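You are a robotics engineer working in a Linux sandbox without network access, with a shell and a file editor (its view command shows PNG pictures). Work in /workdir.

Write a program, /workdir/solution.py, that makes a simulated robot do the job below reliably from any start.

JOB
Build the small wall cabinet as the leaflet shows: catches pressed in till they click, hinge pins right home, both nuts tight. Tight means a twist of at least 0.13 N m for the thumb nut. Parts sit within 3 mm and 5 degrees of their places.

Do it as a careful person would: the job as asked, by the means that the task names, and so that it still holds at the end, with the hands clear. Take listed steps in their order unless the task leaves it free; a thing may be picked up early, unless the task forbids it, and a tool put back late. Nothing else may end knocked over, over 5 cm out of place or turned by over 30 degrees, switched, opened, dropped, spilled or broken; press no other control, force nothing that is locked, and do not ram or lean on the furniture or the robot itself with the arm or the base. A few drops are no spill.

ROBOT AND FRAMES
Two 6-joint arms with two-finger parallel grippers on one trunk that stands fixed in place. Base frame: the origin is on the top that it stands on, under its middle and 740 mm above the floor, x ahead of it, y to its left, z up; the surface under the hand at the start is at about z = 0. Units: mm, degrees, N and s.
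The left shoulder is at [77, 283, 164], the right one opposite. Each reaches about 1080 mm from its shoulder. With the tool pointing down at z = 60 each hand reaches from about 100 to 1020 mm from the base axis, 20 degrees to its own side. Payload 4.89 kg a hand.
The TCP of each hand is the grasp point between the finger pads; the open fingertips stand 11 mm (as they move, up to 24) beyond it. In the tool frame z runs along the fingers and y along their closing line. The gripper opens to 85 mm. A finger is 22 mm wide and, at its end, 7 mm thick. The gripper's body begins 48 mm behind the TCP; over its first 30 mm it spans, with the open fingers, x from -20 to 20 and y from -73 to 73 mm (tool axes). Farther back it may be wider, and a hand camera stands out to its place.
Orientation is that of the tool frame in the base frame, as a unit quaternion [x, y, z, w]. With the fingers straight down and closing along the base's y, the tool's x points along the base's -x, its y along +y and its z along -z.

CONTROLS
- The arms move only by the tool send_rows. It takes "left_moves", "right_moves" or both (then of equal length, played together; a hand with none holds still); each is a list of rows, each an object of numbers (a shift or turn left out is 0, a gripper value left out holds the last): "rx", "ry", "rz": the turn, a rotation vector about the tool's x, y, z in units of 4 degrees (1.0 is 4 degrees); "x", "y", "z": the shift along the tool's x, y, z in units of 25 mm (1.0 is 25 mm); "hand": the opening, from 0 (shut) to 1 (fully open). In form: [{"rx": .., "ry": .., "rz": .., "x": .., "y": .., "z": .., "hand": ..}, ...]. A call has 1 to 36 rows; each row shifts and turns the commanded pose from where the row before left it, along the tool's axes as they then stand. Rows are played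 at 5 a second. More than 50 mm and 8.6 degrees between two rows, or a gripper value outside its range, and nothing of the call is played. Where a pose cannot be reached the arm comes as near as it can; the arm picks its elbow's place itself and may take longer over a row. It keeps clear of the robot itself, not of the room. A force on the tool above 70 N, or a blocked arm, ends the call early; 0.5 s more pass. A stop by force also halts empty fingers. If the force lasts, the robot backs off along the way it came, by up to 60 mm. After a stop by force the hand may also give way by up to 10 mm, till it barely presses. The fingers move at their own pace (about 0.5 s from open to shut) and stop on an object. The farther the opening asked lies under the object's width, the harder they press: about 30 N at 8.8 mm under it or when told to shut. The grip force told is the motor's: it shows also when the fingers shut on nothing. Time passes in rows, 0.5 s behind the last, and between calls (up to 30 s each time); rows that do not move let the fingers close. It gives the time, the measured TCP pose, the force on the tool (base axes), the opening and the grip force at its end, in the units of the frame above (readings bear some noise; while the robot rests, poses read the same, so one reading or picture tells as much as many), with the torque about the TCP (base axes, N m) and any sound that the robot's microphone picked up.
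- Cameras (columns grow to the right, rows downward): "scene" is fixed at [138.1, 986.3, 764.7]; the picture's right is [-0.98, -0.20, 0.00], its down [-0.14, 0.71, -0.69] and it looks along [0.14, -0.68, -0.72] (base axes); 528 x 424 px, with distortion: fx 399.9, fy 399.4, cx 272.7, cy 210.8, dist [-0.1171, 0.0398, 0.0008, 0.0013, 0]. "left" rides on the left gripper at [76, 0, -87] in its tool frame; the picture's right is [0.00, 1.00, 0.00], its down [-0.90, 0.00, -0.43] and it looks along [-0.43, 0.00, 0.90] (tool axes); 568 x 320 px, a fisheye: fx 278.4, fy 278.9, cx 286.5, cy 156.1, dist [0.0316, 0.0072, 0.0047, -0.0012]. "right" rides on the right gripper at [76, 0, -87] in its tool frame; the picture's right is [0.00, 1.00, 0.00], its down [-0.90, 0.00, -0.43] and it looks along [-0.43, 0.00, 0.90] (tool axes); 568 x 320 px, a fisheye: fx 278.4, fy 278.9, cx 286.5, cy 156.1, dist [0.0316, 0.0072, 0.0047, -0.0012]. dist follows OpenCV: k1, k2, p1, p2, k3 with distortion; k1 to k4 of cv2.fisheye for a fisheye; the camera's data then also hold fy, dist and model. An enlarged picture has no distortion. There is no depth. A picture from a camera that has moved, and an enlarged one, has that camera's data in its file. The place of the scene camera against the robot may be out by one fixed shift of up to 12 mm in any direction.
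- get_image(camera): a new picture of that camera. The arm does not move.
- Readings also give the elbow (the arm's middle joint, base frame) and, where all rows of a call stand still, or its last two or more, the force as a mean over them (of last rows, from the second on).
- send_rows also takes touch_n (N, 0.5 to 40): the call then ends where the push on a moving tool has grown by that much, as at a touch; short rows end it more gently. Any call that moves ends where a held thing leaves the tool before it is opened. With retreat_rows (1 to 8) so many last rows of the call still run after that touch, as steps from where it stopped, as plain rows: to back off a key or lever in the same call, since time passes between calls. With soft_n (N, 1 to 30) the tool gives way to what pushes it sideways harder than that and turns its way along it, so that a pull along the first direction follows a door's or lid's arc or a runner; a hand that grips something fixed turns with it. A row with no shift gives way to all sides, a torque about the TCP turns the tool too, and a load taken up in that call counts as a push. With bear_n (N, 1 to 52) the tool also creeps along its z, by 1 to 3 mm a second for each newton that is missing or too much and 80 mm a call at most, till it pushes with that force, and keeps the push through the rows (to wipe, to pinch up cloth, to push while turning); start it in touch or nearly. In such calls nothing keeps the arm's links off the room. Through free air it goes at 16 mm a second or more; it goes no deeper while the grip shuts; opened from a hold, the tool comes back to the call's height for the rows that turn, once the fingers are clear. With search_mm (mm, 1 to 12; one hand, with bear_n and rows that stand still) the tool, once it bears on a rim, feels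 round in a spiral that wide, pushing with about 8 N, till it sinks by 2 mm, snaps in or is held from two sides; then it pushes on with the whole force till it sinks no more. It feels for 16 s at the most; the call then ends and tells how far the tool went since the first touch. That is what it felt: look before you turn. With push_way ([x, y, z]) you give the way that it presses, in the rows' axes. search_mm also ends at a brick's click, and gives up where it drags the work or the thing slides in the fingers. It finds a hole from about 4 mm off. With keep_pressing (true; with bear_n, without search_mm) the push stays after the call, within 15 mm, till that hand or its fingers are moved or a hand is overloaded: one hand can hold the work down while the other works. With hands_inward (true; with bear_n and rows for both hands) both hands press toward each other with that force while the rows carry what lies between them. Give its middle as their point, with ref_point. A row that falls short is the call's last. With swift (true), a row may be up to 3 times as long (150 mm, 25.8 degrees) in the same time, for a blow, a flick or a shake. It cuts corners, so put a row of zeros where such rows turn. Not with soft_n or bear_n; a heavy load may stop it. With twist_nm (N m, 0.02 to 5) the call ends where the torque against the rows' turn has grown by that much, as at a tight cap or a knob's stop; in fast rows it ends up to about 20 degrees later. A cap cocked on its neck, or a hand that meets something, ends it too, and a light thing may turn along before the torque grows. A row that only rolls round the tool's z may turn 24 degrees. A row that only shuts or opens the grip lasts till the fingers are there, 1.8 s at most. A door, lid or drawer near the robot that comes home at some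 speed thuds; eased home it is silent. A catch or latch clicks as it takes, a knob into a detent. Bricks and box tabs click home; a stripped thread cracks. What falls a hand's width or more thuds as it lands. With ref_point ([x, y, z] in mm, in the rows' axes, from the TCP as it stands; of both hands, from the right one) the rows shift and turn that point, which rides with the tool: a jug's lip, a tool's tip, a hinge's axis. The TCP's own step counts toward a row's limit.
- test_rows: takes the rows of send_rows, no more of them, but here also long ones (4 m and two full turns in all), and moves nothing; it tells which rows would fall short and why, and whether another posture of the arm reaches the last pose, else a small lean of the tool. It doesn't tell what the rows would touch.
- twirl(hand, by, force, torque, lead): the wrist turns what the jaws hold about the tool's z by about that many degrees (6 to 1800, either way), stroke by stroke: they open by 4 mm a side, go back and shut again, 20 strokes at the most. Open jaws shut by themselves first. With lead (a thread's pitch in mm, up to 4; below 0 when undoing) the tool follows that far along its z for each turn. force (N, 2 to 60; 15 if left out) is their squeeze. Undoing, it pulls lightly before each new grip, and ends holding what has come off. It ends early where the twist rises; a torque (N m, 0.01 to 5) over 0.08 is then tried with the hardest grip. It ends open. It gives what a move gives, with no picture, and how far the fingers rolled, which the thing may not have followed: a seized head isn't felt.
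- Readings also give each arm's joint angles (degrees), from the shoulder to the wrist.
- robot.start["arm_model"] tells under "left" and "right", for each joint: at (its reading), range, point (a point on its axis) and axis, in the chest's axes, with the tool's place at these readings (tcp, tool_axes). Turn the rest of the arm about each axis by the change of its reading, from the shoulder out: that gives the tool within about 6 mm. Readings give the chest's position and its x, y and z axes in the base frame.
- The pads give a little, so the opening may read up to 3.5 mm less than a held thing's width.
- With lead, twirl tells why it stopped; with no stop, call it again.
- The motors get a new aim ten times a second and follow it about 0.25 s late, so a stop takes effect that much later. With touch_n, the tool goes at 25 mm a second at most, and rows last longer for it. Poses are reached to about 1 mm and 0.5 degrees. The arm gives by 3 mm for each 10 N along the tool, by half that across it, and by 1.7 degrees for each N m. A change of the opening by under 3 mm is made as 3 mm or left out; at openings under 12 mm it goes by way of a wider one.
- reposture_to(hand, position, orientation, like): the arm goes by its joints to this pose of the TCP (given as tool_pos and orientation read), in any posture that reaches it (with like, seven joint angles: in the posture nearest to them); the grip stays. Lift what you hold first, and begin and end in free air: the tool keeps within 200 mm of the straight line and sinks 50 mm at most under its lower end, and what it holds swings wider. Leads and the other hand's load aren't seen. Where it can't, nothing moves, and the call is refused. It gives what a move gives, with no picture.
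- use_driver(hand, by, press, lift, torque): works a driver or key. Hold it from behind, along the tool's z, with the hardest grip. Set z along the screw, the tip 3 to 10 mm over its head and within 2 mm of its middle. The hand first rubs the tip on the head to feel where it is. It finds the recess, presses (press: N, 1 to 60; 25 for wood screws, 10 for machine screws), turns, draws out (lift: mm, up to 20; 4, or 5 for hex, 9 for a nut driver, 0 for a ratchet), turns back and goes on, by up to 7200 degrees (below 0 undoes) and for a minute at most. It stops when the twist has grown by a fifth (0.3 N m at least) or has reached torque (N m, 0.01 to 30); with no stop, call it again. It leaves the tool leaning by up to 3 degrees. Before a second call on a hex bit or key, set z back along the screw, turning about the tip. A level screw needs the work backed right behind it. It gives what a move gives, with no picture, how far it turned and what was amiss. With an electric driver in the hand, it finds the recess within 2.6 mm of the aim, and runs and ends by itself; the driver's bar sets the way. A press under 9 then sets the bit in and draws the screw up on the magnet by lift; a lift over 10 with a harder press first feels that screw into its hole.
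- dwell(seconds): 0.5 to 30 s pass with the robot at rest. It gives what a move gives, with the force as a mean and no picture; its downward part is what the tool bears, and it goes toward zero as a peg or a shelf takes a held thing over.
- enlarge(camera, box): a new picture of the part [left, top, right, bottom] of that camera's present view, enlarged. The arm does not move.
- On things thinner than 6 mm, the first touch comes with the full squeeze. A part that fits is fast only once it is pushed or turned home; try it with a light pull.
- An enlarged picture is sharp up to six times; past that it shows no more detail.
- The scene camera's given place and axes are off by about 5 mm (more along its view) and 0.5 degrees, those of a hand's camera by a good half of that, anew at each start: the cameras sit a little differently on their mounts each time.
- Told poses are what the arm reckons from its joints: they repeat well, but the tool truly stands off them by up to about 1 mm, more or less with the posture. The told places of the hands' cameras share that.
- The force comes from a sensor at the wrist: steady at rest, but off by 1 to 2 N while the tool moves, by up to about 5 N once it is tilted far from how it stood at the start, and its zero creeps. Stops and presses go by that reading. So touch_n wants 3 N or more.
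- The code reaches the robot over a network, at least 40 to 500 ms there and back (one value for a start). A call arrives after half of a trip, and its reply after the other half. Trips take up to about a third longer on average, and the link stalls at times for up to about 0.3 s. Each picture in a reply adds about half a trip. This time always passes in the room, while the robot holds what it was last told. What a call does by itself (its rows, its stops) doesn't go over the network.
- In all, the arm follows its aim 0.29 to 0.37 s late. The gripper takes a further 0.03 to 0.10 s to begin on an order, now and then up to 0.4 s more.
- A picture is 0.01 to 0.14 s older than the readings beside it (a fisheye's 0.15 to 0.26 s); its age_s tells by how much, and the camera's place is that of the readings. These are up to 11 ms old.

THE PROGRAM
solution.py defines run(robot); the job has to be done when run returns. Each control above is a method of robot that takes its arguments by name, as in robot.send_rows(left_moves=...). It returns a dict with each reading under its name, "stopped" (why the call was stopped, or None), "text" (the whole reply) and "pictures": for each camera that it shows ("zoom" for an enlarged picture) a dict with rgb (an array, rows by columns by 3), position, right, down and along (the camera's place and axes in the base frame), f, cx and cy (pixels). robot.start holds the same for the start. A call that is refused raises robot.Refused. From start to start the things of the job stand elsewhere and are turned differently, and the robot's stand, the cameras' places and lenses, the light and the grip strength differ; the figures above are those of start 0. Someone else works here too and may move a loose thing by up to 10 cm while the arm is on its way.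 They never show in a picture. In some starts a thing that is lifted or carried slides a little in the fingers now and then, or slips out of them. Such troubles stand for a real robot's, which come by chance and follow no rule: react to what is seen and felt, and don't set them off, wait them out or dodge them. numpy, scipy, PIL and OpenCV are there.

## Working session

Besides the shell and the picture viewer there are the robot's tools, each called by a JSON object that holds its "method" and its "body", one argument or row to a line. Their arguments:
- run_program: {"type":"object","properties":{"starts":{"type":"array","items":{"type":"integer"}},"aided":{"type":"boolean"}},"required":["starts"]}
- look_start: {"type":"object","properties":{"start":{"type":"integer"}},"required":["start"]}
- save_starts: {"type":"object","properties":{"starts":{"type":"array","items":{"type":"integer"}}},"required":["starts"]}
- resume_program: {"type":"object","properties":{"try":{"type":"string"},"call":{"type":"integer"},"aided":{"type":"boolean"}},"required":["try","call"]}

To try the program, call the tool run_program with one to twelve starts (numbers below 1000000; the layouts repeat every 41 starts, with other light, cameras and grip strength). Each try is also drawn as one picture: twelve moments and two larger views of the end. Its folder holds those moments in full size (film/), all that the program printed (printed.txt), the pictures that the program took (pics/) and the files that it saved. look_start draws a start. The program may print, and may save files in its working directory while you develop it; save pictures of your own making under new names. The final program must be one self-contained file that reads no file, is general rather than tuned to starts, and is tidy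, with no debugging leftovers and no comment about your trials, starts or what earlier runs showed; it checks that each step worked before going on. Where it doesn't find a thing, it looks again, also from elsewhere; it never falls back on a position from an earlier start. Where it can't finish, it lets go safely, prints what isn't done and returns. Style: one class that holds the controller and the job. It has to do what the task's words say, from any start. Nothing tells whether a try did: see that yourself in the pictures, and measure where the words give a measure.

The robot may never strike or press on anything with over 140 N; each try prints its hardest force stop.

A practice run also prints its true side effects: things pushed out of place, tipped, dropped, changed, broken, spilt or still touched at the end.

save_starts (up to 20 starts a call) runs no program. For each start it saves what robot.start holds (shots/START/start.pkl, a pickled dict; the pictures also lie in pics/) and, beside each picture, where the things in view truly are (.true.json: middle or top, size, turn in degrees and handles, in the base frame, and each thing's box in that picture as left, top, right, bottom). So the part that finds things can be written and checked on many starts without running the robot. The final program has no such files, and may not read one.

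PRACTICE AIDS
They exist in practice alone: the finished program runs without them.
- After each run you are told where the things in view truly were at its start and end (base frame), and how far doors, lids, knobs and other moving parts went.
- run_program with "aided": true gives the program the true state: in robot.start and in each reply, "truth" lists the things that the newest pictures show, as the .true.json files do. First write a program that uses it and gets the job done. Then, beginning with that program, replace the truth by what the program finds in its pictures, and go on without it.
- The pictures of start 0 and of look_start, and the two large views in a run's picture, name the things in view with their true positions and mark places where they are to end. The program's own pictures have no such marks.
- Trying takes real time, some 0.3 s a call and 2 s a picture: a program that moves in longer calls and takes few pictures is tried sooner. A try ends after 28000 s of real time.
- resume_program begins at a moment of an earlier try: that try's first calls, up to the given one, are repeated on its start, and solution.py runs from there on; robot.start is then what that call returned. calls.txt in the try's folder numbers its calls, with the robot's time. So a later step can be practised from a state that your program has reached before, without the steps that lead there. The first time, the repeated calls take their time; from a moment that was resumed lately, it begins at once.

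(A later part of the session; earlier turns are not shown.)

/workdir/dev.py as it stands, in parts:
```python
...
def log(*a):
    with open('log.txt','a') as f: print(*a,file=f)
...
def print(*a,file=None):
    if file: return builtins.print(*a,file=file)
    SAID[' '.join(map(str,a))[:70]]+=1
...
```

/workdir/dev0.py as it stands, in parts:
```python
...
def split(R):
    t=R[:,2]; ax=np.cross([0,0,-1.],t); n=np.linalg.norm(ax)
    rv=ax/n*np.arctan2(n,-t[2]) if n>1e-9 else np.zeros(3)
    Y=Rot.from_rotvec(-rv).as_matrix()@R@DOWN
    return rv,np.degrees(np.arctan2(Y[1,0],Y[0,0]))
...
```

View /workdir/view/a.png

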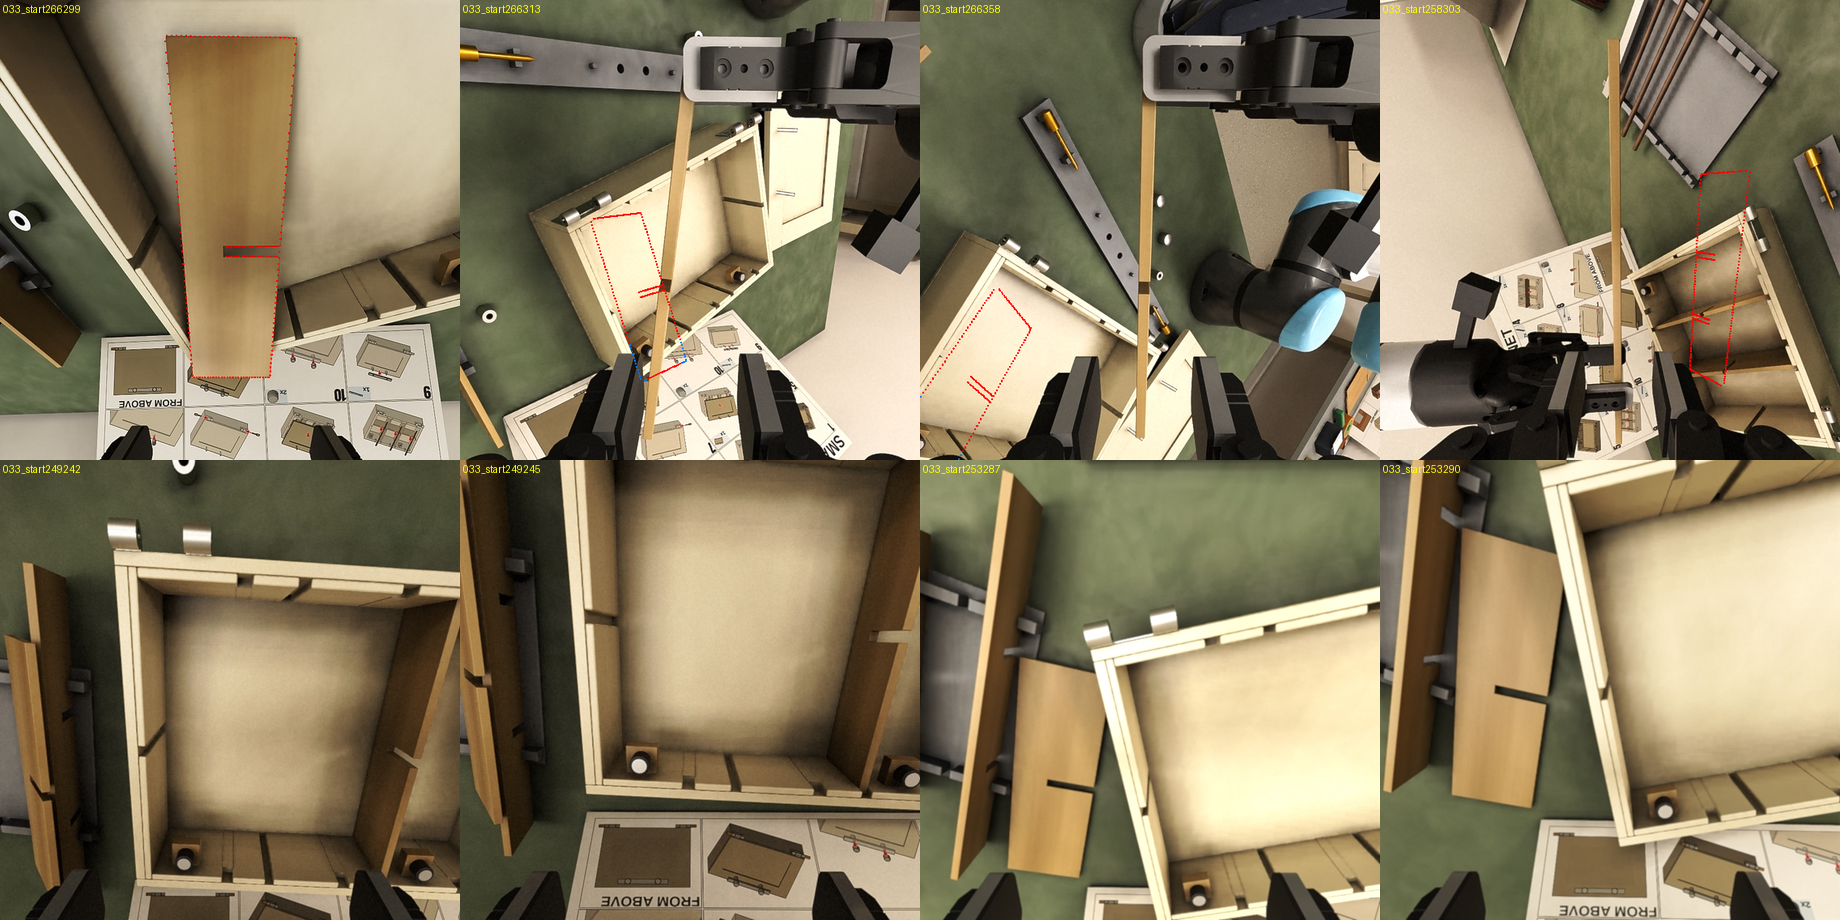

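```bash
cd /workdir; for r in runs/033_*; do python3 - $r <<'EOF'
import sys,os,glob,time
r=sys.argv[1]; fs=sorted(glob.glob(r+'/p[0-9]*.pkl')+glob.glob(r+'/log.txt')+glob.glob(r+'/calls.txt')+glob.glob(r+'/film.png'),key=os.path.getmtime)
print(r,time.strftime('%H:%M',time.gmtime(os.path.getmtime(fs[0]))),time.strftime('%H:%M',time.gmtime(os.path.getmtime(fs[-1]))),open(r+'/log.txt').read().strip().split('\n')[-1][:60])
EOF
done; nproc; for r in 251 248 257 260 275 261 246 258 266; do echo == $r; grep -h "INJECT\|dropped?\|SETBACK\|examine freely" runs/033_start$r/log.txt | grep -v "cabinet\|slipped\|no hand\|fallen" | cut -c1-150 | tr -s ' '; done
```

```text
runs/033_start246 00:00 08:55 == end 550 s, cpu 199
runs/033_start248 00:00 09:15 == end 1196 s, cpu 208
runs/033_start249 00:00 08:56 == end 569 s, cpu 265
runs/033_start251 00:00 09:26 == end 1513 s, cpu 405
runs/033_start253 00:00 09:00 == end 768 s, cpu 216
runs/033_start257 00:00 09:54 == end 2595 s, cpu 758
runs/033_start258 00:00 09:08 == end 1021 s, cpu 286
runs/033_start260 00:00 09:42 == end 1768 s, cpu 758
runs/033_start261 00:00 08:51 == end 408 s, cpu 128
runs/033_start263 00:00 08:53 == end 303 s, cpu 323
runs/033_start266 00:00 09:02 == end 828 s, cpu 246
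runs/033_start275 00:00 09:12 == end 819 s, cpu 723
2
== 251
#217 INJECT spacer 2
#238 dropped? lying spacer 0.61 [ 22. 126. 8.] lying spacer 0.58 [ 22. 126. 9.] lying spacer 0.55 [ 25. 123. 6.] lying spacer 0.54 [ 25. 123. 
#388 INJECT nut 1
#406 dropped? nut 0.92 [318. 319. 8.] nut 0.92 [318. 319. 8.] nut 0.92 [318. 319. 8.] nut 0.91 [318. 320. 7.] nut 0.91 [317. 319. 9.] lying 
== 248
#70 INJECT door 1
#88 dropped? door 0.83 [309. 721. 30.] door 0.83 [309. 721. 30.] door 0.83 [309. 721. 30.] door 0.83 [309. 721. 30.] door 0.83 [309. 721. 30.] do
#166 INJECT pin 2
#181 dropped? pin 0.87 [305. 485. 6.] pin 0.87 [305. 485. 5.] pin 0.86 [305. 485. 7.] pin 0.85 [305. 485. 4.] pin 0.82 [303. 486. 15.] pin 0.
#184 SETBACK hinge pin 2 the pin was not where it had been seen
#200 dropped? pin 0.72 [305. 486. 7.] pin 0.72 [305. 486. 7.] pin 0.70 [305. 484. 6.] pin 0.67 [302. 486. 19.] pin 0.50 [297. 479. 31.] pin 0.
#203 pin examine freely 0.63 [304.8 485.7 6.3] [-0. 0.2 -0.3] [0. 3.8 1.5]
#266 SETBACK spacer 1 the spacer was not where it had been seen
#349 INJECT nut 4
#370 dropped? nut 0.91 [219. 116. 8.] nut 0.91 [219. 116. 8.] nut 0.91 [219. 116. 8.] nut 0.91 [219. 116. 8.] nut 0.91 [219. 116. 9.] lying 
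== 257
#173 INJECT pin 1
#191 dropped? pin 0.89 [281. 147. 4.] pin 0.89 [280. 147. 5.] pin 0.88 [281. 147. 3.] pin 0.88 [281. 147. 3.] pin 0.87 [281. 147. 3.] pin 0.
#267 SETBACK hinge pin 2 the grip missed the pin
#296 SETBACK hinge pin 2 the pin was not where it had been seen
#404 INJECT spacer 4
#422 dropped? spacer 0.93 [170. 82. 9.] spacer 0.93 [170. 82. 9.] spacer 0.93 [170. 82. 9.] spacer 0.93 [170. 82. 9.] spacer 0.93 [170. 8
#886 INJECT nut 0
#904 dropped? lying nut 0.74 [162. -54. 9.] lying nut 0.73 [162. -54. 9.] lying nut 0.66 [ 405. -197. 18.] lying nut 0.54 [ 308. -113. 97.] ly
#933 SETBACK nut 2 the nut was not where it had been seen
#936 SETBACK nut 2 the nut was not where it had been seen
#951 dropped? lying nut 0.76 [ 229. -176. 7.] lying nut 0.73 [ 230. -176. 10.] nut 0.49 [ 230. -176. 4.]
#954 SETBACK nut 2 the lying nut was not where it had been seen
#969 dropped? lying nut 0.71 [ 405. -199. 17.] lying nut 0.62 [ 230. -176. 6.] lying nut 0.60 [ 229. -176. 10.] lying nut 0.56 [ 231. -174. 
#993 SETBACK nut 2 the lying nut was not where it had been seen
== 260
#224 SETBACK hinge pin 1 the pin did not go home
#425 INJECT spacer 0
#443 dropped? spacer 0.94 [ 479. -125. 13.] spacer 0.94 [ 479. -125. 13.] spacer 0.94 [ 479. -125. 13.] spacer 0.94 [ 479. -125. 13.] spacer 0
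#597 INJECT bar 3
#615 dropped? bar 0.92 [ 281. -302. 21.] bar 0.92 [ 281. -302. 21.] bar 0.92 [ 281. -302. 21.] bar 0.92 [ 281. -302. 21.] bar 0.91 [ 281. -302
#630 bar examine freely 0.92 [ 280.5 -301.3 21.6] [-0.1 0.3 0.5] [-0. -0.2 -0. ]
#928 INJECT nut 3
#946 dropped? nut 0.91 [ 438. -163. 10.] nut 0.91 [ 438. -163. 10.] nut 0.91 [ 438. -163. 10.] nut 0.91 [ 438. -163. 10.] nut 0.91 [ 438. -163
== 275
#217 INJECT spacer 12
#235 dropped? lying spacer 0.36 [ 494. -109. 38.] lying spacer 0.35 [ 126. -129. 75.] lying spacer 0.34 [ 119. -142. 45.] lying spacer 0.33 [327
#250 dropped? lying spacer 0.45 [ 258. -265. 107.] lying spacer 0.43 [ 240. -126. 49.] lying spacer 0.41 [ 265. -328. 124.] lying spacer 0.41 [ 36
#293 dropped? lying spacer 0.69 [ 404. -283. 8.] lying spacer 0.53 [ 283. -332. 130.] lying spacer 0.48 [ 401. -248. 8.] lying spacer 0.42 [ 26
#307 INJECT bar 1
#325 dropped? bar 0.93 [ 354. -352. 19.] bar 0.93 [ 354. -352. 19.] bar 0.93 [ 354. -352. 19.] bar 0.93 [ 354. -351. 20.] bar 0.93 [ 354. -351
#328 bar examine freely 0.93 [ 353.8 -351.5 19.4] [-0. 0.1 0.1] [-0. 0.2 -0. ]
== 261
#130 INJECT pin 3
#154 dropped? pin 0.87 [293. 355. 7.] pin 0.87 [293. 355. 8.] pin 0.87 [293. 355. 8.] pin 0.87 [293. 355. 7.] pin 0.86 [293. 355. 8.] pin 0.
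#157 pin examine freely 0.87 [293.2 355.7 6.5] [ 0.1 0.3 -0.4] [0. 1.8 0.6]
== 246
#66 INJECT standing catch 1
#86 dropped? lying catch 0.78 [269. 183. 7.] lying catch 0.78 [269. 183. 7.] lying catch 0.78 [269. 183. 7.] lying catch 0.77 [269. 183. 8.] l
#204 INJECT shelf 4
== 258
#93 INJECT lying catch 0
#113 dropped? lying catch 0.83 [145. 197. 8.] lying catch 0.83 [145. 197. 8.] lying catch 0.83 [145. 197. 8.] lying catch 0.83 [145. 197. 8.] 
#261 INJECT divider 7
#342 SETBACK divider the divider did not go in
#408 INJECT rail 1
#426 dropped? rail 0.86 [ 414. -274. 25.] rail 0.86 [ 414. -274. 24.] rail 0.85 [ 414. -275. 24.] rail 0.76 [ 406. -278. 25.]
#429 rail examine freely 0.86 [ 414. -273.7 25.1] [0.1 0.3 0.6] [-0. 0.1 0. ]
== 266
#92 INJECT lying catch 2
#110 dropped? lying catch 0.82 [168. -32. 6.] lying catch 0.82 [168. -32. 6.] lying catch 0.82 [168. -32. 6.] lying catch 0.82 [168. -32. 6.] 
#160 dropped? lying catch 0.76 [462. 193. 21.] lying catch 0.76 [462. 193. 21.] lying catch 0.76 [462. 193. 21.] lying catch 0.69 [460. 193. 23.] 
#163 lying catch examine freely 0.52 [461.8 193.5 20.7] [ 0. 0.3 -0. ] [ 0. 0. -1.1]
#188 dropped? upturned catch 0.85 [271. -72. 10.] upturned catch 0.85 [271. -72. 10.] upturned catch 0.85 [271. -72. 10.] upturned catch 0.85 [271.
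#262 INJECT shelf 7
```

```bash
cd /workdir && ls && wc -l src/*.py && cat src/10_head.py src/15_shapes.py src/20_motion.py
```

```text
ba.py
build.sh
caps.pkl
cases.pkl
core.py
dbg.py
dev.py
dev0.py
drops.py
dt.py
e.py
e1.py
e2.py
e3.py
e4.py
e5.py
e6.py
e7.py
e8.py
ed.py
exp.py
kall.sh
kplot.py
ksim.py
layouts.pkl
lg.sh
ls_shots.py
mkexp.py
mont.py
mounts.pkl
o1.txt
o2.txt
off.py
pb.py
pb2.py
pb3.py
pb4.py
pics
rec.pkl
rp.py
runs
shots
show.py
solution.py
src
src_bak_023
src_bak_028
src_bak_031
src_bak_032
start0
t.py
t10.py
t11.py
t12.py
t13.py
t14.py
t15.py
t16.py
t17.py
t2.py
t3.py
t4.py
t5.py
t6.py
t7.py
t8.py
t9.py
tools.py
view
x_cab.py
x_cam.pkl
x_d2.py
x_d2_body.py
x_drop.py
x_plan.py
x_probe.py
x_s2.py
x_s3.py
x_skip.py
x_small.py
x_tool.pkl
z.py
   109 src/10_head.py
   427 src/15_shapes.py
   305 src/20_motion.py
    33 src/30_vision.py
   160 src/35_fit.py
   279 src/40_find.py
    99 src/45_drop.py
   406 src/50_handle.py
   293 src/60_job.py
    31 src/70_run.py
     4 src/90_main.py
  2146 total
"""Builds the small wall cabinet with two arms and their hand cameras.

Lengths are in mm, angles in degrees. Poses are 4 x 4 matrices in the base frame.
"""
from contextlib import contextmanager, suppress
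from functools import lru_cache
from itertools import islice, product
from types import SimpleNamespace

import cv2
import numpy as np
from scipy.ndimage import gaussian_filter1d
from scipy.spatial.distance import cdist
from scipy.spatial.transform import Rotation

HANDS = ("left", "right")
SIDE = {"left": 1, "right": -1}
OTHER = {"left": "right", "right": "left"}
UP = np.array([0.0, 0.0, 1.0])

# The cabinet in its own frame: x along its length, hinges towards -y, z from the table.
RIM, FLOOR = 85.0, 6.0
GROOVES = (-46.0, 46.0)
NOTCHES = (-108.0, -13.0, 79.0)
NOTCH_FLOOR = 70.0
BLOCKS = ((113.0, 88.0), (-75.0, 88.0))
BLOCK_TOP = 70.5
HINGE_Y, HINGE_Z = -117.0, 85.5
# The door in its own frame: the cabinet's axes, z from its underside.
DOOR_THICK, STUD_TOP = 12.0, 48.0
STUDS = ((-48.0, 90.0), (48.0, 90.0))


def shift(x=0.0, y=0.0, z=0.0):
    T = np.eye(4)
    T[:3, 3] = x, y, z
    return T


def spin(vector):
    """The turn by a rotation vector in degrees."""
    T = np.eye(4)
    T[:3, :3] = Rotation.from_rotvec(vector, degrees=True).as_matrix()
    return T


def frame(point, yaw=0.0):
    return shift(*point) @ spin(UP * yaw)


def inv(T):
    out = np.eye(4)
    out[:3, :3] = T[:3, :3].T
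    out[:3, 3] = -T[:3, :3].T @ T[:3, 3]
    return out


def at(T, points):
    return np.asarray(points, float) @ T[:3, :3].T + T[:3, 3]


def yaw_of(T):
    return np.degrees(np.arctan2(T[1, 0], T[0, 0]))


def turn_between(A, B):
    """The rotation vector from A to B, in A's axes."""
    return Rotation.from_matrix(A[:3, :3].T @ B[:3, :3]).as_rotvec(degrees=True)


def wrap(angle):
    return (angle + 180.0) % 360.0 - 180.0


def norm(v):
    return np.linalg.norm(v, axis=-1)


def unit(v):
    return v / np.maximum(norm(v), 1e-9)[..., None]


def beads(a, b, radius, count):
    """Balls (x, y, z, radius) in a row."""
    return np.c_[np.linspace(a, b, count), np.full(count, float(radius))]


def balls_at(T, balls):
    return np.c_[at(T, balls[:, :3]), balls[:, 3]]


def fingertip(width):
    """How far the fingertips stand beyond the TCP at an opening."""
    return np.sqrt(57.06 ** 2 - (width / 2 - 5.0) ** 2) - 32.85


DOWN = spin((0, 180, 0))
LIE = spin((0, 90, 0))
MOUNT = shift(76, 0, -87) @ spin((0, -25.5, 0)) @ spin((0, 0, 90))
MAST = np.vstack([beads((-3, 0, -20), (-3, 0, 63), 50, 4), beads((8, 0, 30), (-204, 0, 800), 24, 36)])
SLACK = 11.0
PARKING = (75.0, 120.0, 160.0)
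SLOWLY = {"step": 20, "turn": 3, "rest": 5}
# Where the hands look from: first round, and for what is still missing then.
VIEWS = ((("left", (450, 600, 400), 0), ("left", (430, 230, 400), 0), ("left", (330, 520, 380), -80),
          ("left", (260, 170, 380), -100), ("right", (400, -170, 400), 0), ("right", (400, -560, 380), 0),
          ("right", (300, -380, 380), 60), ("right", (240, -20, 380), 100)),
         (("right", (170, 30, 260), 100), ("right", (200, 290, 260), 80), ("left", (290, 560, 260), -100),
          ("left", (420, 800, 400), 0)))


# An outline is an array of edge points: place, direction of the edge, direction to its brighter side.

def line(a, b, bright, step=3.0):
    a, b = np.asarray(a, float), np.asarray(b, float)
    count = max(1, int(norm(b - a) / step))
    points = a + (b - a) * ((np.arange(count) + 0.5) / count)[:, None]
    return np.c_[points, np.tile(np.r_[unit(b - a), bright], (count, 1))]


def circle(centre, radius, bright, count=24):
    """A level circle that is brighter outside (1) or inside (-1)."""
    angles = np.linspace(0, 2 * np.pi, count, endpoint=False)
    out = np.c_[np.cos(angles), np.sin(angles), np.zeros(count)]
    return np.c_[np.asarray(centre, float) + radius * out, np.cross(UP, out), bright * out]


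def oblong(x, y, z, step=3.0):
    """A bright level face with its corners at plus and minus x and y."""
    return np.vstack([line((-x + 1, s * y, z), (x - 1, s * y, z), (0, -s, 0), step) for s in (1, -1)]
                     + [line((s * x, -y + 1, z), (s * x, y - 1, z), (-s, 0, 0), min(step, y / 8)) for s in (1, -1)])


def flanks(eye, radius, low, high, bright, step=1.5):
    """The two sides of a cylinder round the z axis, as seen from the eye."""
    towards = np.r_[eye[:2], 0] / max(norm(eye[:2]), radius * 1.01)
    cosine = radius / max(norm(eye[:2]), radius * 1.01)
    outs = [cosine * towards + s * np.sqrt(1 - cosine ** 2) * np.cross(UP, towards) for s in (1, -1)]
    return np.vstack([line(radius * out + low * UP, radius * out + high * UP, bright * out, step) for out in outs])


def end_arc(eye, radius, z, facing, bright, count=24):
    """The part of a cylinder's end (facing up: 1, down: -1) that borders on the background."""
    edges = circle((0, 0, z), radius, 1, count)
    side_seen = ((eye - edges[:, :3]) * edges[:, 6:]).sum(1) > 0
    edges[:, 6:] = bright * (edges[:, 6:] + facing * UP)
    return edges[side_seen != ((eye[2] - z) * facing > 0)]


def moved(T, edges):
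    return np.c_[at(T, edges[:, :3]), edges[:, 3:6] @ T[:3, :3].T, edges[:, 6:] @ T[:3, :3].T]


def cabinet_outline(eye):
    edges = []
    for s in (1, -1):
        edges += [line((s * 150, -107, RIM), (s * 150, 107, RIM), (-s, 0, 0)),
                  line((-90, s * 110, RIM), (90, s * 110, RIM), (0, -s, 0)),
                  line((s * 138, -94, RIM), (s * 138, -6, RIM), (s, 0, 0)),
                  line((s * 138, 94, RIM), (s * 138, 6, RIM), (s, 0, 0))]
        for a, b in ((-135, -115), (-101, -52), (-40, -20), (-6, 40), (52, 72), (86, 135)):
            edges.append(line((a, s * 98, RIM), (b, s * 98, RIM), (0, s, 0)))
        for k in (1, -1):
            for x in [x + k * 3.4 for x in GROOVES] + [x + k * 4.4 for x in NOTCHES]:
                edges.append(line((x, s * 99.5, RIM), (x, s * 101.5, RIM), (k, 0, 0), 1))
            edges.append(line((s * 139.5, k * 3.4, RIM), (s * 141.5, k * 3.4, RIM), (0, k, 0), 1))
    return np.vstack(edges)


def finger_outline(width):
    """The fingertips in the tool frame, as the hand's camera sees them against a bright ground."""
    tip, half, edges = fingertip(width) + 0.1, width / 2, []
    for s in (1, -1):
        edges += [line((8.5, s * (half + 1), tip), (8.5, s * (half + 5.5), tip), (0, 0, 1), 0.4),
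                  line((10.7, s * (half + 6.6), tip - 6), (10.7, s * (half + 6.6), tip - 14), (0, s, 0), 0.7),
                  line((6, s * half, tip), (-6, s * half, tip), (0, -s, 0), 1.0)]
    return np.vstack(edges)


def lying(outline):
    """The outline of a round part, with its z axis laid along x."""
    return placed_at(LIE, outline)


def door_outline(eye):
    return oblong(150, 110, DOOR_THICK, 4.0)


def panelled_outline(eye):
    return np.vstack([door_outline(eye), oblong(110, 70, DOOR_THICK, 4.0) * (1, 1, 1, 1, 1, 1, -1, -1, -1)])


def face_outline(eye):
    """The same without the edges that a glimpse of the door's narrow side blurs."""
    edges = panelled_outline(eye)
    outside = ((edges[:, :3] - eye) * edges[:, 6:]).sum(1) / max(eye[2] - DOOR_THICK, 1)
    panel = (np.abs(edges[:, :2]) < (120, 80)).all(1)
    return edges[panel | (outside < -0.01) | (outside > 0.25)]


def placed_at(T, outline):
    """An outline that stands at T in another frame."""
    return lambda eye: moved(T, outline(at(inv(T), eye)))


def knuckle_outline(spans, z):
    """Bright hinge knuckles that reach over these spans of x, on either side."""
    return lambda eye: np.vstack([moved(shift(s * (a + b) / 2, HINGE_Y, z), oblong((b - a) / 2, 4, 4, 1.0))
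                                  for a, b in spans for s in (1, -1)])


def corner_outline(side):
    """The door's edges at a hinge, from the hinge's middle."""
    beside = [line((s * 13, 7, 11.5), (s * 25, 7, 11.5), (0, 1, 0), 0.6) for s in (1, -1)]
    return np.vstack([*beside, line((side * 26, 9, 11.5), (side * 26, 90, 11.5), (-side, 0, 0), 1.5)])


def barrel_outline(eye):
    """The gleam on the cabinet's two knuckles of a hinge."""
    return np.vstack([moved(shift(s * 19, 0, 5.5), oblong(7, 3, 0, 1.0)) for s in (1, -1)])


def barrel_ends(eye):
    ends = lying(lambda eye: np.vstack([end_arc(eye, 6.4, s * 26, s, -1, 90) for s in (1, -1)]))(eye)
    return ends[(np.abs(ends[:, 1]) < 3) & (ends[:, 2] > 0)]


def leaflet_outline(eye):
    return np.vstack([line((0, -207, 0), (0, 207, 0), (1, 0, 0), 6.0),
                      *(line((2, s * 210, 0), (40, s * 210, 0), (0, -s, 0), 2.0) for s in (1, -1))])


def block_outline(eye):
    return circle((0, 0, 0), 4.3, 1, 40)


def shelf_outline(eye):
    edges = oblong(102, 3, 36)
    return np.vstack([edges[np.abs(edges[:, 0]) > 5], slot_outline(eye)[::2]])


def slot_outline(eye):
    return np.vstack([line((s * 3.45, -2, 36), (s * 3.45, 2, 36), (s, 0, 0), 0.4) for s in (1, -1)])


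def divider_outline(eye):
    return oblong(142, 3, 29)


def board_outline(length, height, slots, depth):
    """A whole board from any side; its slots reach over a span of z."""
    def outline(eye):
        edges = [line((x + s * 3.4, 3 * np.sign(eye[1]), depth[0]), (x + s * 3.4, 3 * np.sign(eye[1]), depth[1]), (s, 0, 0), 2.0)
                 for x in slots for s in (1, -1)]
        for a, b in product((1, -1), (1, -1)):
            if (eye[1] * a > 3) != (eye[2] * b > height):
                edges.append(line((-length, 3 * a, height * b), (length, 3 * a, height * b), (0, -a, -b), 4.0))
            if (eye[1] * a > 3) != (eye[0] * b > length):
                edges.append(line((length * b, 3 * a, -height), (length * b, 3 * a, height), (-b, -a, 0), 2.5))
        return np.vstack(edges)
    return outline


def roller_outline(radius, low, high):
    """A shiny round part on its side: it gleams along its top."""
    def outline(eye):
        top = unit(unit(eye * (0, 1, 1)) + UP)
        across = np.cross((1, 0, 0), top)
        edges = [line(0.8 * radius * s * across + (low + 1, 0, 0), 0.8 * radius * s * across + (high - 1, 0, 0),
                      -s * across, 1.0) for s in (1, -1)]
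        rim = [radius * (np.cos(a) * top + np.sin(a) * across) for a in np.linspace(-0.7, 0.7, 15)]
        edges += [line(a + (x, 0, 0), b + (x, 0, 0), (-x, 0, 0)) for a, b in zip(rim, rim[1:]) for x in (low, high)]
        return np.vstack(edges)
    return outline


def bar_outline(eye):
    return np.vstack([oblong(80, 8, 4), circle((48, 0, 4), 3.7, 1, 12), circle((-48, 0, 4), 3.7, 1, 12)])


def rail_outline(eye):
    return np.vstack([flanks(eye, 4, -101, 101, -1, 3.0), *(end_arc(eye, 4, s * 102.5, s, -1, 32) for s in (1, -1))])


def pin_outline(eye):
    """Its tip is towards z."""
    shoulder = end_arc(eye, 6, -15.5, 1, -1, 36)
    return np.vstack([flanks(eye, 6, -32.8, -16.5, -1), flanks(eye, 2.5, -12, 29, -1), end_arc(eye, 5.4, -34.65, -1, -1),
                      end_arc(eye, 1, 35.5, 1, -1, 16),
                      shoulder[np.abs(np.cross(unit(eye * (1, 1, 0)), shoulder[:, :3])[:, 2]) > 3]])


def catch_outline(eye):
    """Its magnet is towards z."""
    return np.vstack([flanks(eye, 7, -2, 9, 1, 0.8), flanks(eye, 4, -9.3, -5, 1, 0.8), end_arc(eye, 3.3, -10.5, -1, 1, 16),
                      end_arc(eye, 7, 9.5, 1, 1, 32)])


def upturned_catch_outline(eye):
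    return np.vstack([flanks(eye, 7, -9, 1, 1), end_arc(eye, 7, 1.5, 1, 1, 32), end_arc(eye, 7, -9.5, -1, 1, 32)])


def magnet_outline(eye):
    return circle((0, 0, 10.5), 5.9, -1, 36)


def stud_outline(eye):
    return flanks(eye, 2.9, DOOR_THICK + 4, STUD_TOP - 2, 1, 1.0)


def gripped_spacer(eye):
    return np.vstack([circle((0, 0, 10), 7, 0, 32), circle((0, 0, 10), 3.3, 0, 20), end_arc(eye, 6.95, -10, -1, 0, 48)])


def gripped_nut(eye):
    return end_arc(eye, 9.8, -8.5, -1, 0, 64)


def gripped_catch(eye):
    return circle((0, 0, 9.5), 7, 0, 48)


def spacer_outline(eye):
    return np.vstack([circle((0, 0, 10), 7, -1, 32), circle((0, 0, 10), 3.3, 1, 20)])


def nut_outline(eye):
    return circle((0, 0, 6.5), 8.8, -1, 36)


def upturned_nut_outline(eye):
    return np.vstack([circle((0, 0, 8.5), 9.7, -1, 36), circle((0, 0, 8.5), 3, 1, 18)])


def lightness(rgb):
    return rgb.mean(-1)


def greenness(rgb):
    return rgb @ np.float32([-0.5, 2, -1])


def redness(rgb):
    return 200 * (rgb[..., 0] - rgb[..., 1]) / (rgb[..., 0] + rgb[..., 1] + 20)


def yellowness(rgb):
    return rgb[..., 0] - rgb[..., 2]


def goldness(rgb):
    return 200 * yellowness(rgb) / (rgb[..., 0] + rgb[..., 2] + 30)


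def is_gold(colours):
    body = np.mean(colours([(x, y, 4) for x in range(-32, -17, 2) for y in (-3.5, -2, 0, 2, 3.5)]), 0)
    grounds = [np.median(colours([(x, y, -14) for x in range(-10, 20, 5)]), 0) for y in (-15, 15)]
    return body[2] < 0.55 * body[0] and all(yellowness(body) > yellowness(ground) + 35 for ground in grounds) \
        and any(ground[2] > 0.6 * ground[0] for ground in grounds)


def is_magnet(colours):
    disc, rim = (np.median(lightness(colours(circle((0, 0, 10), r, 1)[:, :3]))) for r in (2.5, 6.7))
    around = np.median(lightness(colours(circle((0, 0, 0), 15, 1)[:, :3])))
    return disc > 1.7 * rim and rim < 1.15 * around


def is_black(colours):
    body = np.median(colours(circle((-3, 0, 3), 3, 1)[:, :3]), 0)
    ground = colours(circle((0, 0, -6), 17, 1)[:, :3])
    return body.max() < 125 and np.mean(greenness(ground) > 1.3 * greenness(body) + 2) > 0.7


def is_black_on_top(colours):
    return is_black(lambda points: colours(points + (3, 0, 2)))


def is_domed(colours):
    middle, edge = (np.median(lightness(colours(circle((0, 0, 8), r, 1)[:, :3]))) for r in (1.5, 5.2))
    return middle > 0.7 * edge


def box(half, centre=(0, 0, 0), turn=(0, 0, 0)):
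    return shift(*centre) @ spin(turn), np.array(half, float)


def from_above(tips, width, x=0.0, lean=0.0):
    """A grasp: the tool in the part's frame, shut to `width` along y with the middle of its tips at (x, 0, tips)."""
    return shift(x, 0, tips) @ spin((0, lean, 0)) @ DOWN @ shift(z=-fingertip(width)), width

< truncated lines 487-655 >
...and]["tool_axes"]).T @ MOUNT[:3, :3] for hand in HANDS]
        seen = [self.camera_axes(pictures[hand]) for hand in HANDS]
        self.axes_fix = Rotation.from_matrix([a @ b.T for a, b in zip(told, seen)]).mean().as_matrix()

    # ------------------------------------------------------------------ readings

    def call(self, name, **arguments):
        reply = getattr(self.robot, name)(**arguments)
        if "clock" in reply:
            self.state = reply
        return reply

    def pose(self, hand):
        T = shift(*self.state[hand + "_tool_pos"])
        T[:3, :3] = Rotation.from_quat(self.state[hand + "_orientation"]).as_matrix()
        return T

    def width(self, hand):
        return self.state[hand + "_gripper_width"]

    def force(self, hand):
        return np.array(self.state[hand + "_contact_force"])

    def torque(self, hand):
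        return np.array(self.state[hand + "_ft_torque"])

    # ------------------------------------------------------------------ reach and clearance

    @staticmethod
    def joints(hand, T):
        """The joint angles and the links (as balls) of an arm with its tool at T; None out of reach."""
        mirror = np.array([1.0, SIDE[hand], 1.0])
        tool_x, tool_z = T[:3, 0] * mirror, T[:3, 2] * mirror
        base = np.array([60.0, 420.0, 164.0])
        wrist3 = T[:3, 3] * mirror - 241.8 * tool_z
        out = wrist3 - base
        radius = np.hypot(out[0], out[1])
        if radius < 140:
            return None
        heading = np.arctan2(out[1], out[0]) + np.arcsin(134 / radius)
        ahead = np.array([np.cos(heading), np.sin(heading), 0.0])
        inward = np.array([ahead[1], -ahead[0], 0.0])
        in_plane = np.hypot(tool_z @ ahead, tool_z[2])
        axis = (tool_z @ ahead * UP - tool_z[2] * ahead) / max(in_plane, 1e-6)
        wrist2 = wrist3 - 100 * axis
        far, high = (wrist2 - base) @ ahead, wrist2[2] - base[2]
        cosine = (far ** 2 + high ** 2 - 425 ** 2 - 392 ** 2) / (2 * 425 * 392)
        if abs(cosine) > 1:
            return None
        bend = np.arccos(cosine)
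        lean = np.arctan2(far, high) - np.arctan2(392 * np.sin(bend), 425 + 392 * cosine)
        q = np.degrees([-heading, lean, bend, lean + bend - np.arctan2(axis @ ahead, axis[2]) + np.pi / 2,
                        np.arctan2(in_plane, tool_z @ inward),
                        np.arctan2(tool_x @ np.cross(tool_z, axis), -tool_x @ axis)])
        q[3] = (q[3] + 76) % 360 - 76
        if (q < (-168, -93, 8, -63, 12, -173)).any() or (q > (168, 110, 161, 270, 168, 173)).any():
            return None
        elbow = base + 425 * (np.sin(lean) * ahead + np.cos(lean) * UP)
        wrist1 = wrist2 - 127 * inward
        inner = np.vstack([beads(base - 140 * UP, base, 62, 5), beads(base + 35 * inward, base + 138 * inward, 60, 4),
                           beads(base + 138 * inward + (elbow - base) * 0.15, elbow + 138 * inward, 50, 10)])
        middle = np.vstack([beads(elbow + 138 * inward, elbow, 60, 3), beads(elbow, wrist1, 42, 9)])
        outer = np.vstack([beads(wrist1, wrist2, 42, 4), beads(wrist2, wrist3, 42, 3),
                           beads(wrist3 - 15 * tool_z, wrist3 + 100 * tool_z, 40, 4)])
        for balls in (inner, middle, outer):
            balls[:, :3] *= mirror
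        return q, inner, middle, outer

    @staticmethod
    @lru_cache(64)
    def gripper_balls(width):
        """The gripper and its camera in the tool frame."""
        tip, half = fingertip(width), width / 2
        balls = [[0, 0, -72, 26], [0, 0, -100, 37], [0, 0, -128, 38], [55, 0, -120, 20],
                 [81, 10, -98, 19], [81, -10, -98, 19]]
        for s in (1, -1):
            balls += [[x, s * (half + 3.3), tip - z, 3.4] for x in (-7.6, 0, 7.6) for z in (3.4, 10, 17)]
            balls += [[x, s * (half + 6), tip - 25, 7.5] for x in (-4, 4)]
            balls += [[x, s * (half + 12), tip - 40, 11] for x in (-4, 4)]
            balls += [[0, s * (half + 19), tip - 54, 14], [0, s * (0.5 * half + 36), -47, 14],
                      [0, s * (0.25 * half + 48), -65, 14], [0, s * 34, -75, 20]]
        return np.array(balls, float)

    def hand_balls(self, hand, T, width=None):
        """The gripper at T with what it holds."""
        balls, thing = self.gripper_balls(self.width(hand) if width is None else width), self.held[hand]
        if thing is not None:
            balls = np.vstack([balls, balls_at(thing.in_hand, filling(thing.name))])
        return balls_at(T, balls)

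    def links(self, hand, T, margin):
        """The forearm and the wrist as balls, with a margin round them."""
        arm = self.joints(hand, T)
        return np.zeros((0, 4)) if arm is None else np.vstack(arm[2:]) + (0, 0, 0, margin)

    def arm_balls(self, hand, T, width=None):
        return np.vstack([self.links(hand, T, 10), self.hand_balls(hand, T, width)])

    @staticmethod
    def gap(a, b):
        return (cdist(a[:, :3], b[:, :3]) - a[:, None, 3] - b[None, :, 3]).min()

    def envelope(self, hand, T, width=None):
        """The room that the robot keeps free round an arm: up to the elbow, the forearm, and from the wrist on."""
        arm = self.joints(hand, T)
        if arm is None:
            return None
        q, inner, middle, outer = arm
        inner[:, 3] += np.repeat((14, 34, 14, 7, 33), (1, 1, 3, 4, 10))
        middle[3:, 3] = outer[:4, 3] = 57
        half = (self.width(hand) if width is None else width) / 2
        sides = [(0, s * y, z, radius) for s in (1, -1) for y, z, radius in (
            (half + 7, 7, 16), (half + 9, -10, 16), (half + 12, -26, 16), (half / 4 + 45, -68, 24), (30, -80, 24))]
        gripper = np.vstack([sides, beads((0, 0, -93), (0, 0, -126), 53, 3)])
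        return q, inner, middle, np.vstack([outer, balls_at(T, gripper), self.hand_balls(hand, T, width)])

    def robot_gap(self, hand, T, width=None, other=None):
        """The least distance of the hand at T from the robot itself, the other hand being at `other`."""
        arm = self.envelope(hand, T, width)
        if arm is None:
            return -np.inf
        q, inner, middle, outer = arm
        moving = np.vstack([outer, middle, inner[-8:]])
        least = min(self.gap(outer, inner), 4 * (159 - q[2]), self.gap(moving, MAST))
        rest = self.envelope(OTHER[hand], self.pose(OTHER[hand]) if other is None else other)
        if rest is not None:
            least = min(least, self.gap(moving, rest[1]), self.gap(moving, np.vstack(rest[2:])) - 15)
        return least

    def distances(self, balls, ignore=()):
        """How far each ball is from the wall and the known things."""
        boxes = [(thing.pose @ centre, half) for thing in self.things for centre, half in KINDS[thing.name].boxes
                 if not any(thing is other for other in (*ignore, *self.held.values()))]
        least = self.wall - balls[:, 0]
        if boxes:
            centres, halves = (np.array(column) for column in zip(*boxes))
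            outside = np.abs((balls[:, :3] - centres[:, None, :3, 3]) @ centres[:, :3, :3]) - halves[:, None]
            least = np.minimum(least, (norm(np.maximum(outside, 0)) + np.minimum(outside.max(2), 0)).min(0))
        return least - balls[:, 3]

    def clearance(self, balls, ignore=()):
        return self.distances(balls, ignore).min()

    def room_gap(self, hand, T, width=None):
        """The least distance of the arm with its hand at T from the table and the known things."""
        balls = self.arm_balls(hand, T, width)
        return min(self.clearance(balls), (balls[:, 2] - balls[:, 3]).min())

    # ------------------------------------------------------------------ motion

    @staticmethod
    def rows_along(poses, step=48.0, turn=8.4):
        rows = []
        for A, B in zip(poses, poses[1:]):
            way, rotation = B[:3, 3] - A[:3, 3], turn_between(A, B)
            count = int(max(norm(way) / step, norm(rotation) / turn)) + 1
            for i in range(count):
                axes = (A @ spin(rotation * i / count))[:3, :3]
                values = np.r_[axes.T @ way / 25, rotation / 4] / count
                rows.append(dict(zip(("x", "y", "z", "rx", "ry", "rz"), values.tolist())))
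        return rows

    def send(self, hand, rows, **options):
        """Plays rows, and gives the last reply."""
        for first in range(0, len(rows), 36):
            reply = self.call("send_rows", **{hand + "_moves": rows[first:first + 36]}, **options)
            self.check_load(hand)
            if reply["stopped"] or "out of reach" in reply["text"]:
                break
        return reply

    def move(self, hand, *poses, step=48.0, turn=8.4, rest=0, opening=None, **options):
        """Goes through the poses in straight lines and stands still for `rest` rows."""
        rows = self.rows_along([self.pose(hand), *poses], step, turn) + [{} for _ in range(rest)]
        if opening is not None:
            rows[0]["hand"] = opening / 85
        return self.send(hand, rows, **options)

    def slide(self, hand, way, **options):
        """Shifts the tool by a vector in the base frame."""
        return self.move(hand, shift(*way) @ self.pose(hand), **options)

    def grip(self, hand, opening):
        return self.send(hand, [{"hand": opening / 85}])

    @staticmethod
    def arcs(hand, A, B):
        """The ways from A to B round the arm's base, for each way of turning the wrist."""
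        base = np.array([60.0, 420.0 * SIDE[hand]])

        def coordinates(T):
            out = T[:2, 3] - base
            axis = np.cross(-UP, T[:3, 2])
            tilt = unit(axis) * np.degrees(np.arctan2(norm(axis), -T[2, 2]))
            return np.r_[np.arctan2(out[1], out[0]), norm(out), T[2, 3], yaw_of(spin(-tilt) @ T @ DOWN), tilt]

        a, b = coordinates(A), coordinates(B)
        short = wrap(b[3] - a[3])
        for roll in (short, short - np.copysign(360, short)):
            change = b - a
            change[3] = roll
            length = np.hypot(change[0] * max(a[1], b[1]), norm(change[1:3]))
            count = int(max(length / 46, np.hypot(roll, norm(change[4:])) / 8.2)) + 1
            steps = [a + change * i / count for i in range(1, count + 1)]
            yield [shift(*base + c[1] * np.array([np.cos(c[0]), np.sin(c[0])]), c[2]) @ spin(c[4:])
                   @ spin(UP * c[3]) @ DOWN for c in steps]

    def way_is_clear(self, hand, poses, width, margin):
        last = self.joints(hand, self.pose(hand))
        for T in poses:
            arm = self.joints(hand, T)
            if arm is None or (last is not None and np.abs(arm[0] - last[0]).max() > 90):
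                return False
            last = arm
        return all(self.robot_gap(hand, T, width) > margin and self.room_gap(hand, T, width) > 12 for T in poses)

    def raised(self, hand, T, height):
        """A pose, lifted towards a height as far as the arm reaches with ease."""
        for z in np.arange(height, T[2, 3], -25):
            lifted = shift(z=z - T[2, 3]) @ T
            arm = self.joints(hand, lifted)
            if arm is not None and arm[0][2] > 18:
                return lifted
        return T

    def ways(self, hand, goal, width):
        """Ways to the goal that are clear of what is known: up, round the base and down. Low ones first."""
        start = self.pose(hand)
        base = np.array([60.0, 420.0 * SIDE[hand]])
        for margin, rise in product((14.0, -4.0), (0, 40, 90, 160, 240)):
            height = max(start[2, 3], goal[2, 3]) + rise
            A, B = (self.raised(hand, T, height) for T in (start, goal))
            easy = [shift(*unit(out) * (np.clip(norm(out), 430, 700) - norm(out)), height - T[2, 3]) @ T
                    for T, out in ((A, A[:2, 3] - base), (B, B[:2, 3] - base))]
            swing = np.diff([np.degrees(np.arctan2(*(T[:2, 3] - base)[::-1])) for T in (A, B)])[0]
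            swung = frame((*base, 0), swing) @ shift(*-base)
            for stops in ([A, B], [A, *easy, B], [A, swung @ A, B], [A, inv(swung) @ B, B]):
                legs = [list(self.arcs(hand, P, Q)) for P, Q in zip(stops, stops[1:])]
                for choice in (0, 1):
                    across = [T for i, leg in enumerate(legs) for T in leg[choice if i == len(legs) // 2 else 0]]
                    if self.way_is_clear(hand, across, width, margin):
                        yield [A] * (A[2, 3] > start[2, 3] + 1).item() + across + [goal] * (B[2, 3] > goal[2, 3] + 1).item()

    def travel(self, hand, goal, then=(), opening=None, rest=3, step=48.0, turn=8.4):
        """Takes the hand through free air to a pose from which it can go on to `then`. Gives what hinders, if anything."""
        width = self.width(hand) if opening is None else max(opening, self.width(hand))
        verdict = "the other arm or a thing"
        for way in islice(self.ways(hand, goal, width), 4):
            outline = self.rows_along([self.pose(hand), *way[len(way) // 28::len(way) // 28 + 1], goal, *then], 2000, 170)
            verdict = self.call("test_rows", **{hand + "_moves": outline})["text"]
            if "every row is in reach" in verdict:
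                if self.move(hand, *way, step=step, turn=turn, rest=rest, opening=opening)["stopped"]:
                    raise RuntimeError("the hand met something on its way")
                return None if norm(self.pose(hand)[:3, 3] - goal[:3, 3]) < 12 else self.state["text"]
        return verdict

    def parked(self, hand, heading=75.0):
        """A pose out of the other hand's way, the arm pointing `heading` degrees to its own side."""
        side = SIDE[hand]
        return frame((60, 420 * side, 340), heading * side) @ shift(450, -134 * side, 0) @ DOWN

    def park(self, hand, heading=75.0, **options):
        goal = self.parked(hand, heading)
        return norm(self.pose(hand)[:3, 3] - goal[:3, 3]) < 20 or not self.travel(hand, goal, **{"rest": 0, **options})

    def parkings(self, hand, poses):
        """The headings at which the other arm had best park while the hand is at these poses."""
        rooms = {}
        for heading in PARKING:
            place = self.parked(OTHER[hand], heading)
            there = norm((place - self.pose(OTHER[hand]))[:3, 3]) < 20
            rooms[heading] = min(*(self.robot_gap(hand, T, other=place) for T in poses), 40) + there
        return [heading for heading in sorted(PARKING, key=lambda heading: -rooms[heading])[:2] if rooms[heading] > -15]

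    def go(self, hand, goal, then=(), **options):
        """Travels to a pose, the other arm making room first. False if it cannot be done."""
        for heading in self.parkings(hand, (goal, *then)):
            if not self.park(OTHER[hand], heading) and self.robot_gap(hand, goal) < 35 and self.park(hand, **options):
                self.park(OTHER[hand], heading)
            hindrance = self.travel(hand, goal, then, **options)
            if hindrance is None or "other arm" not in hindrance:
                return hindrance is None
        return False
```

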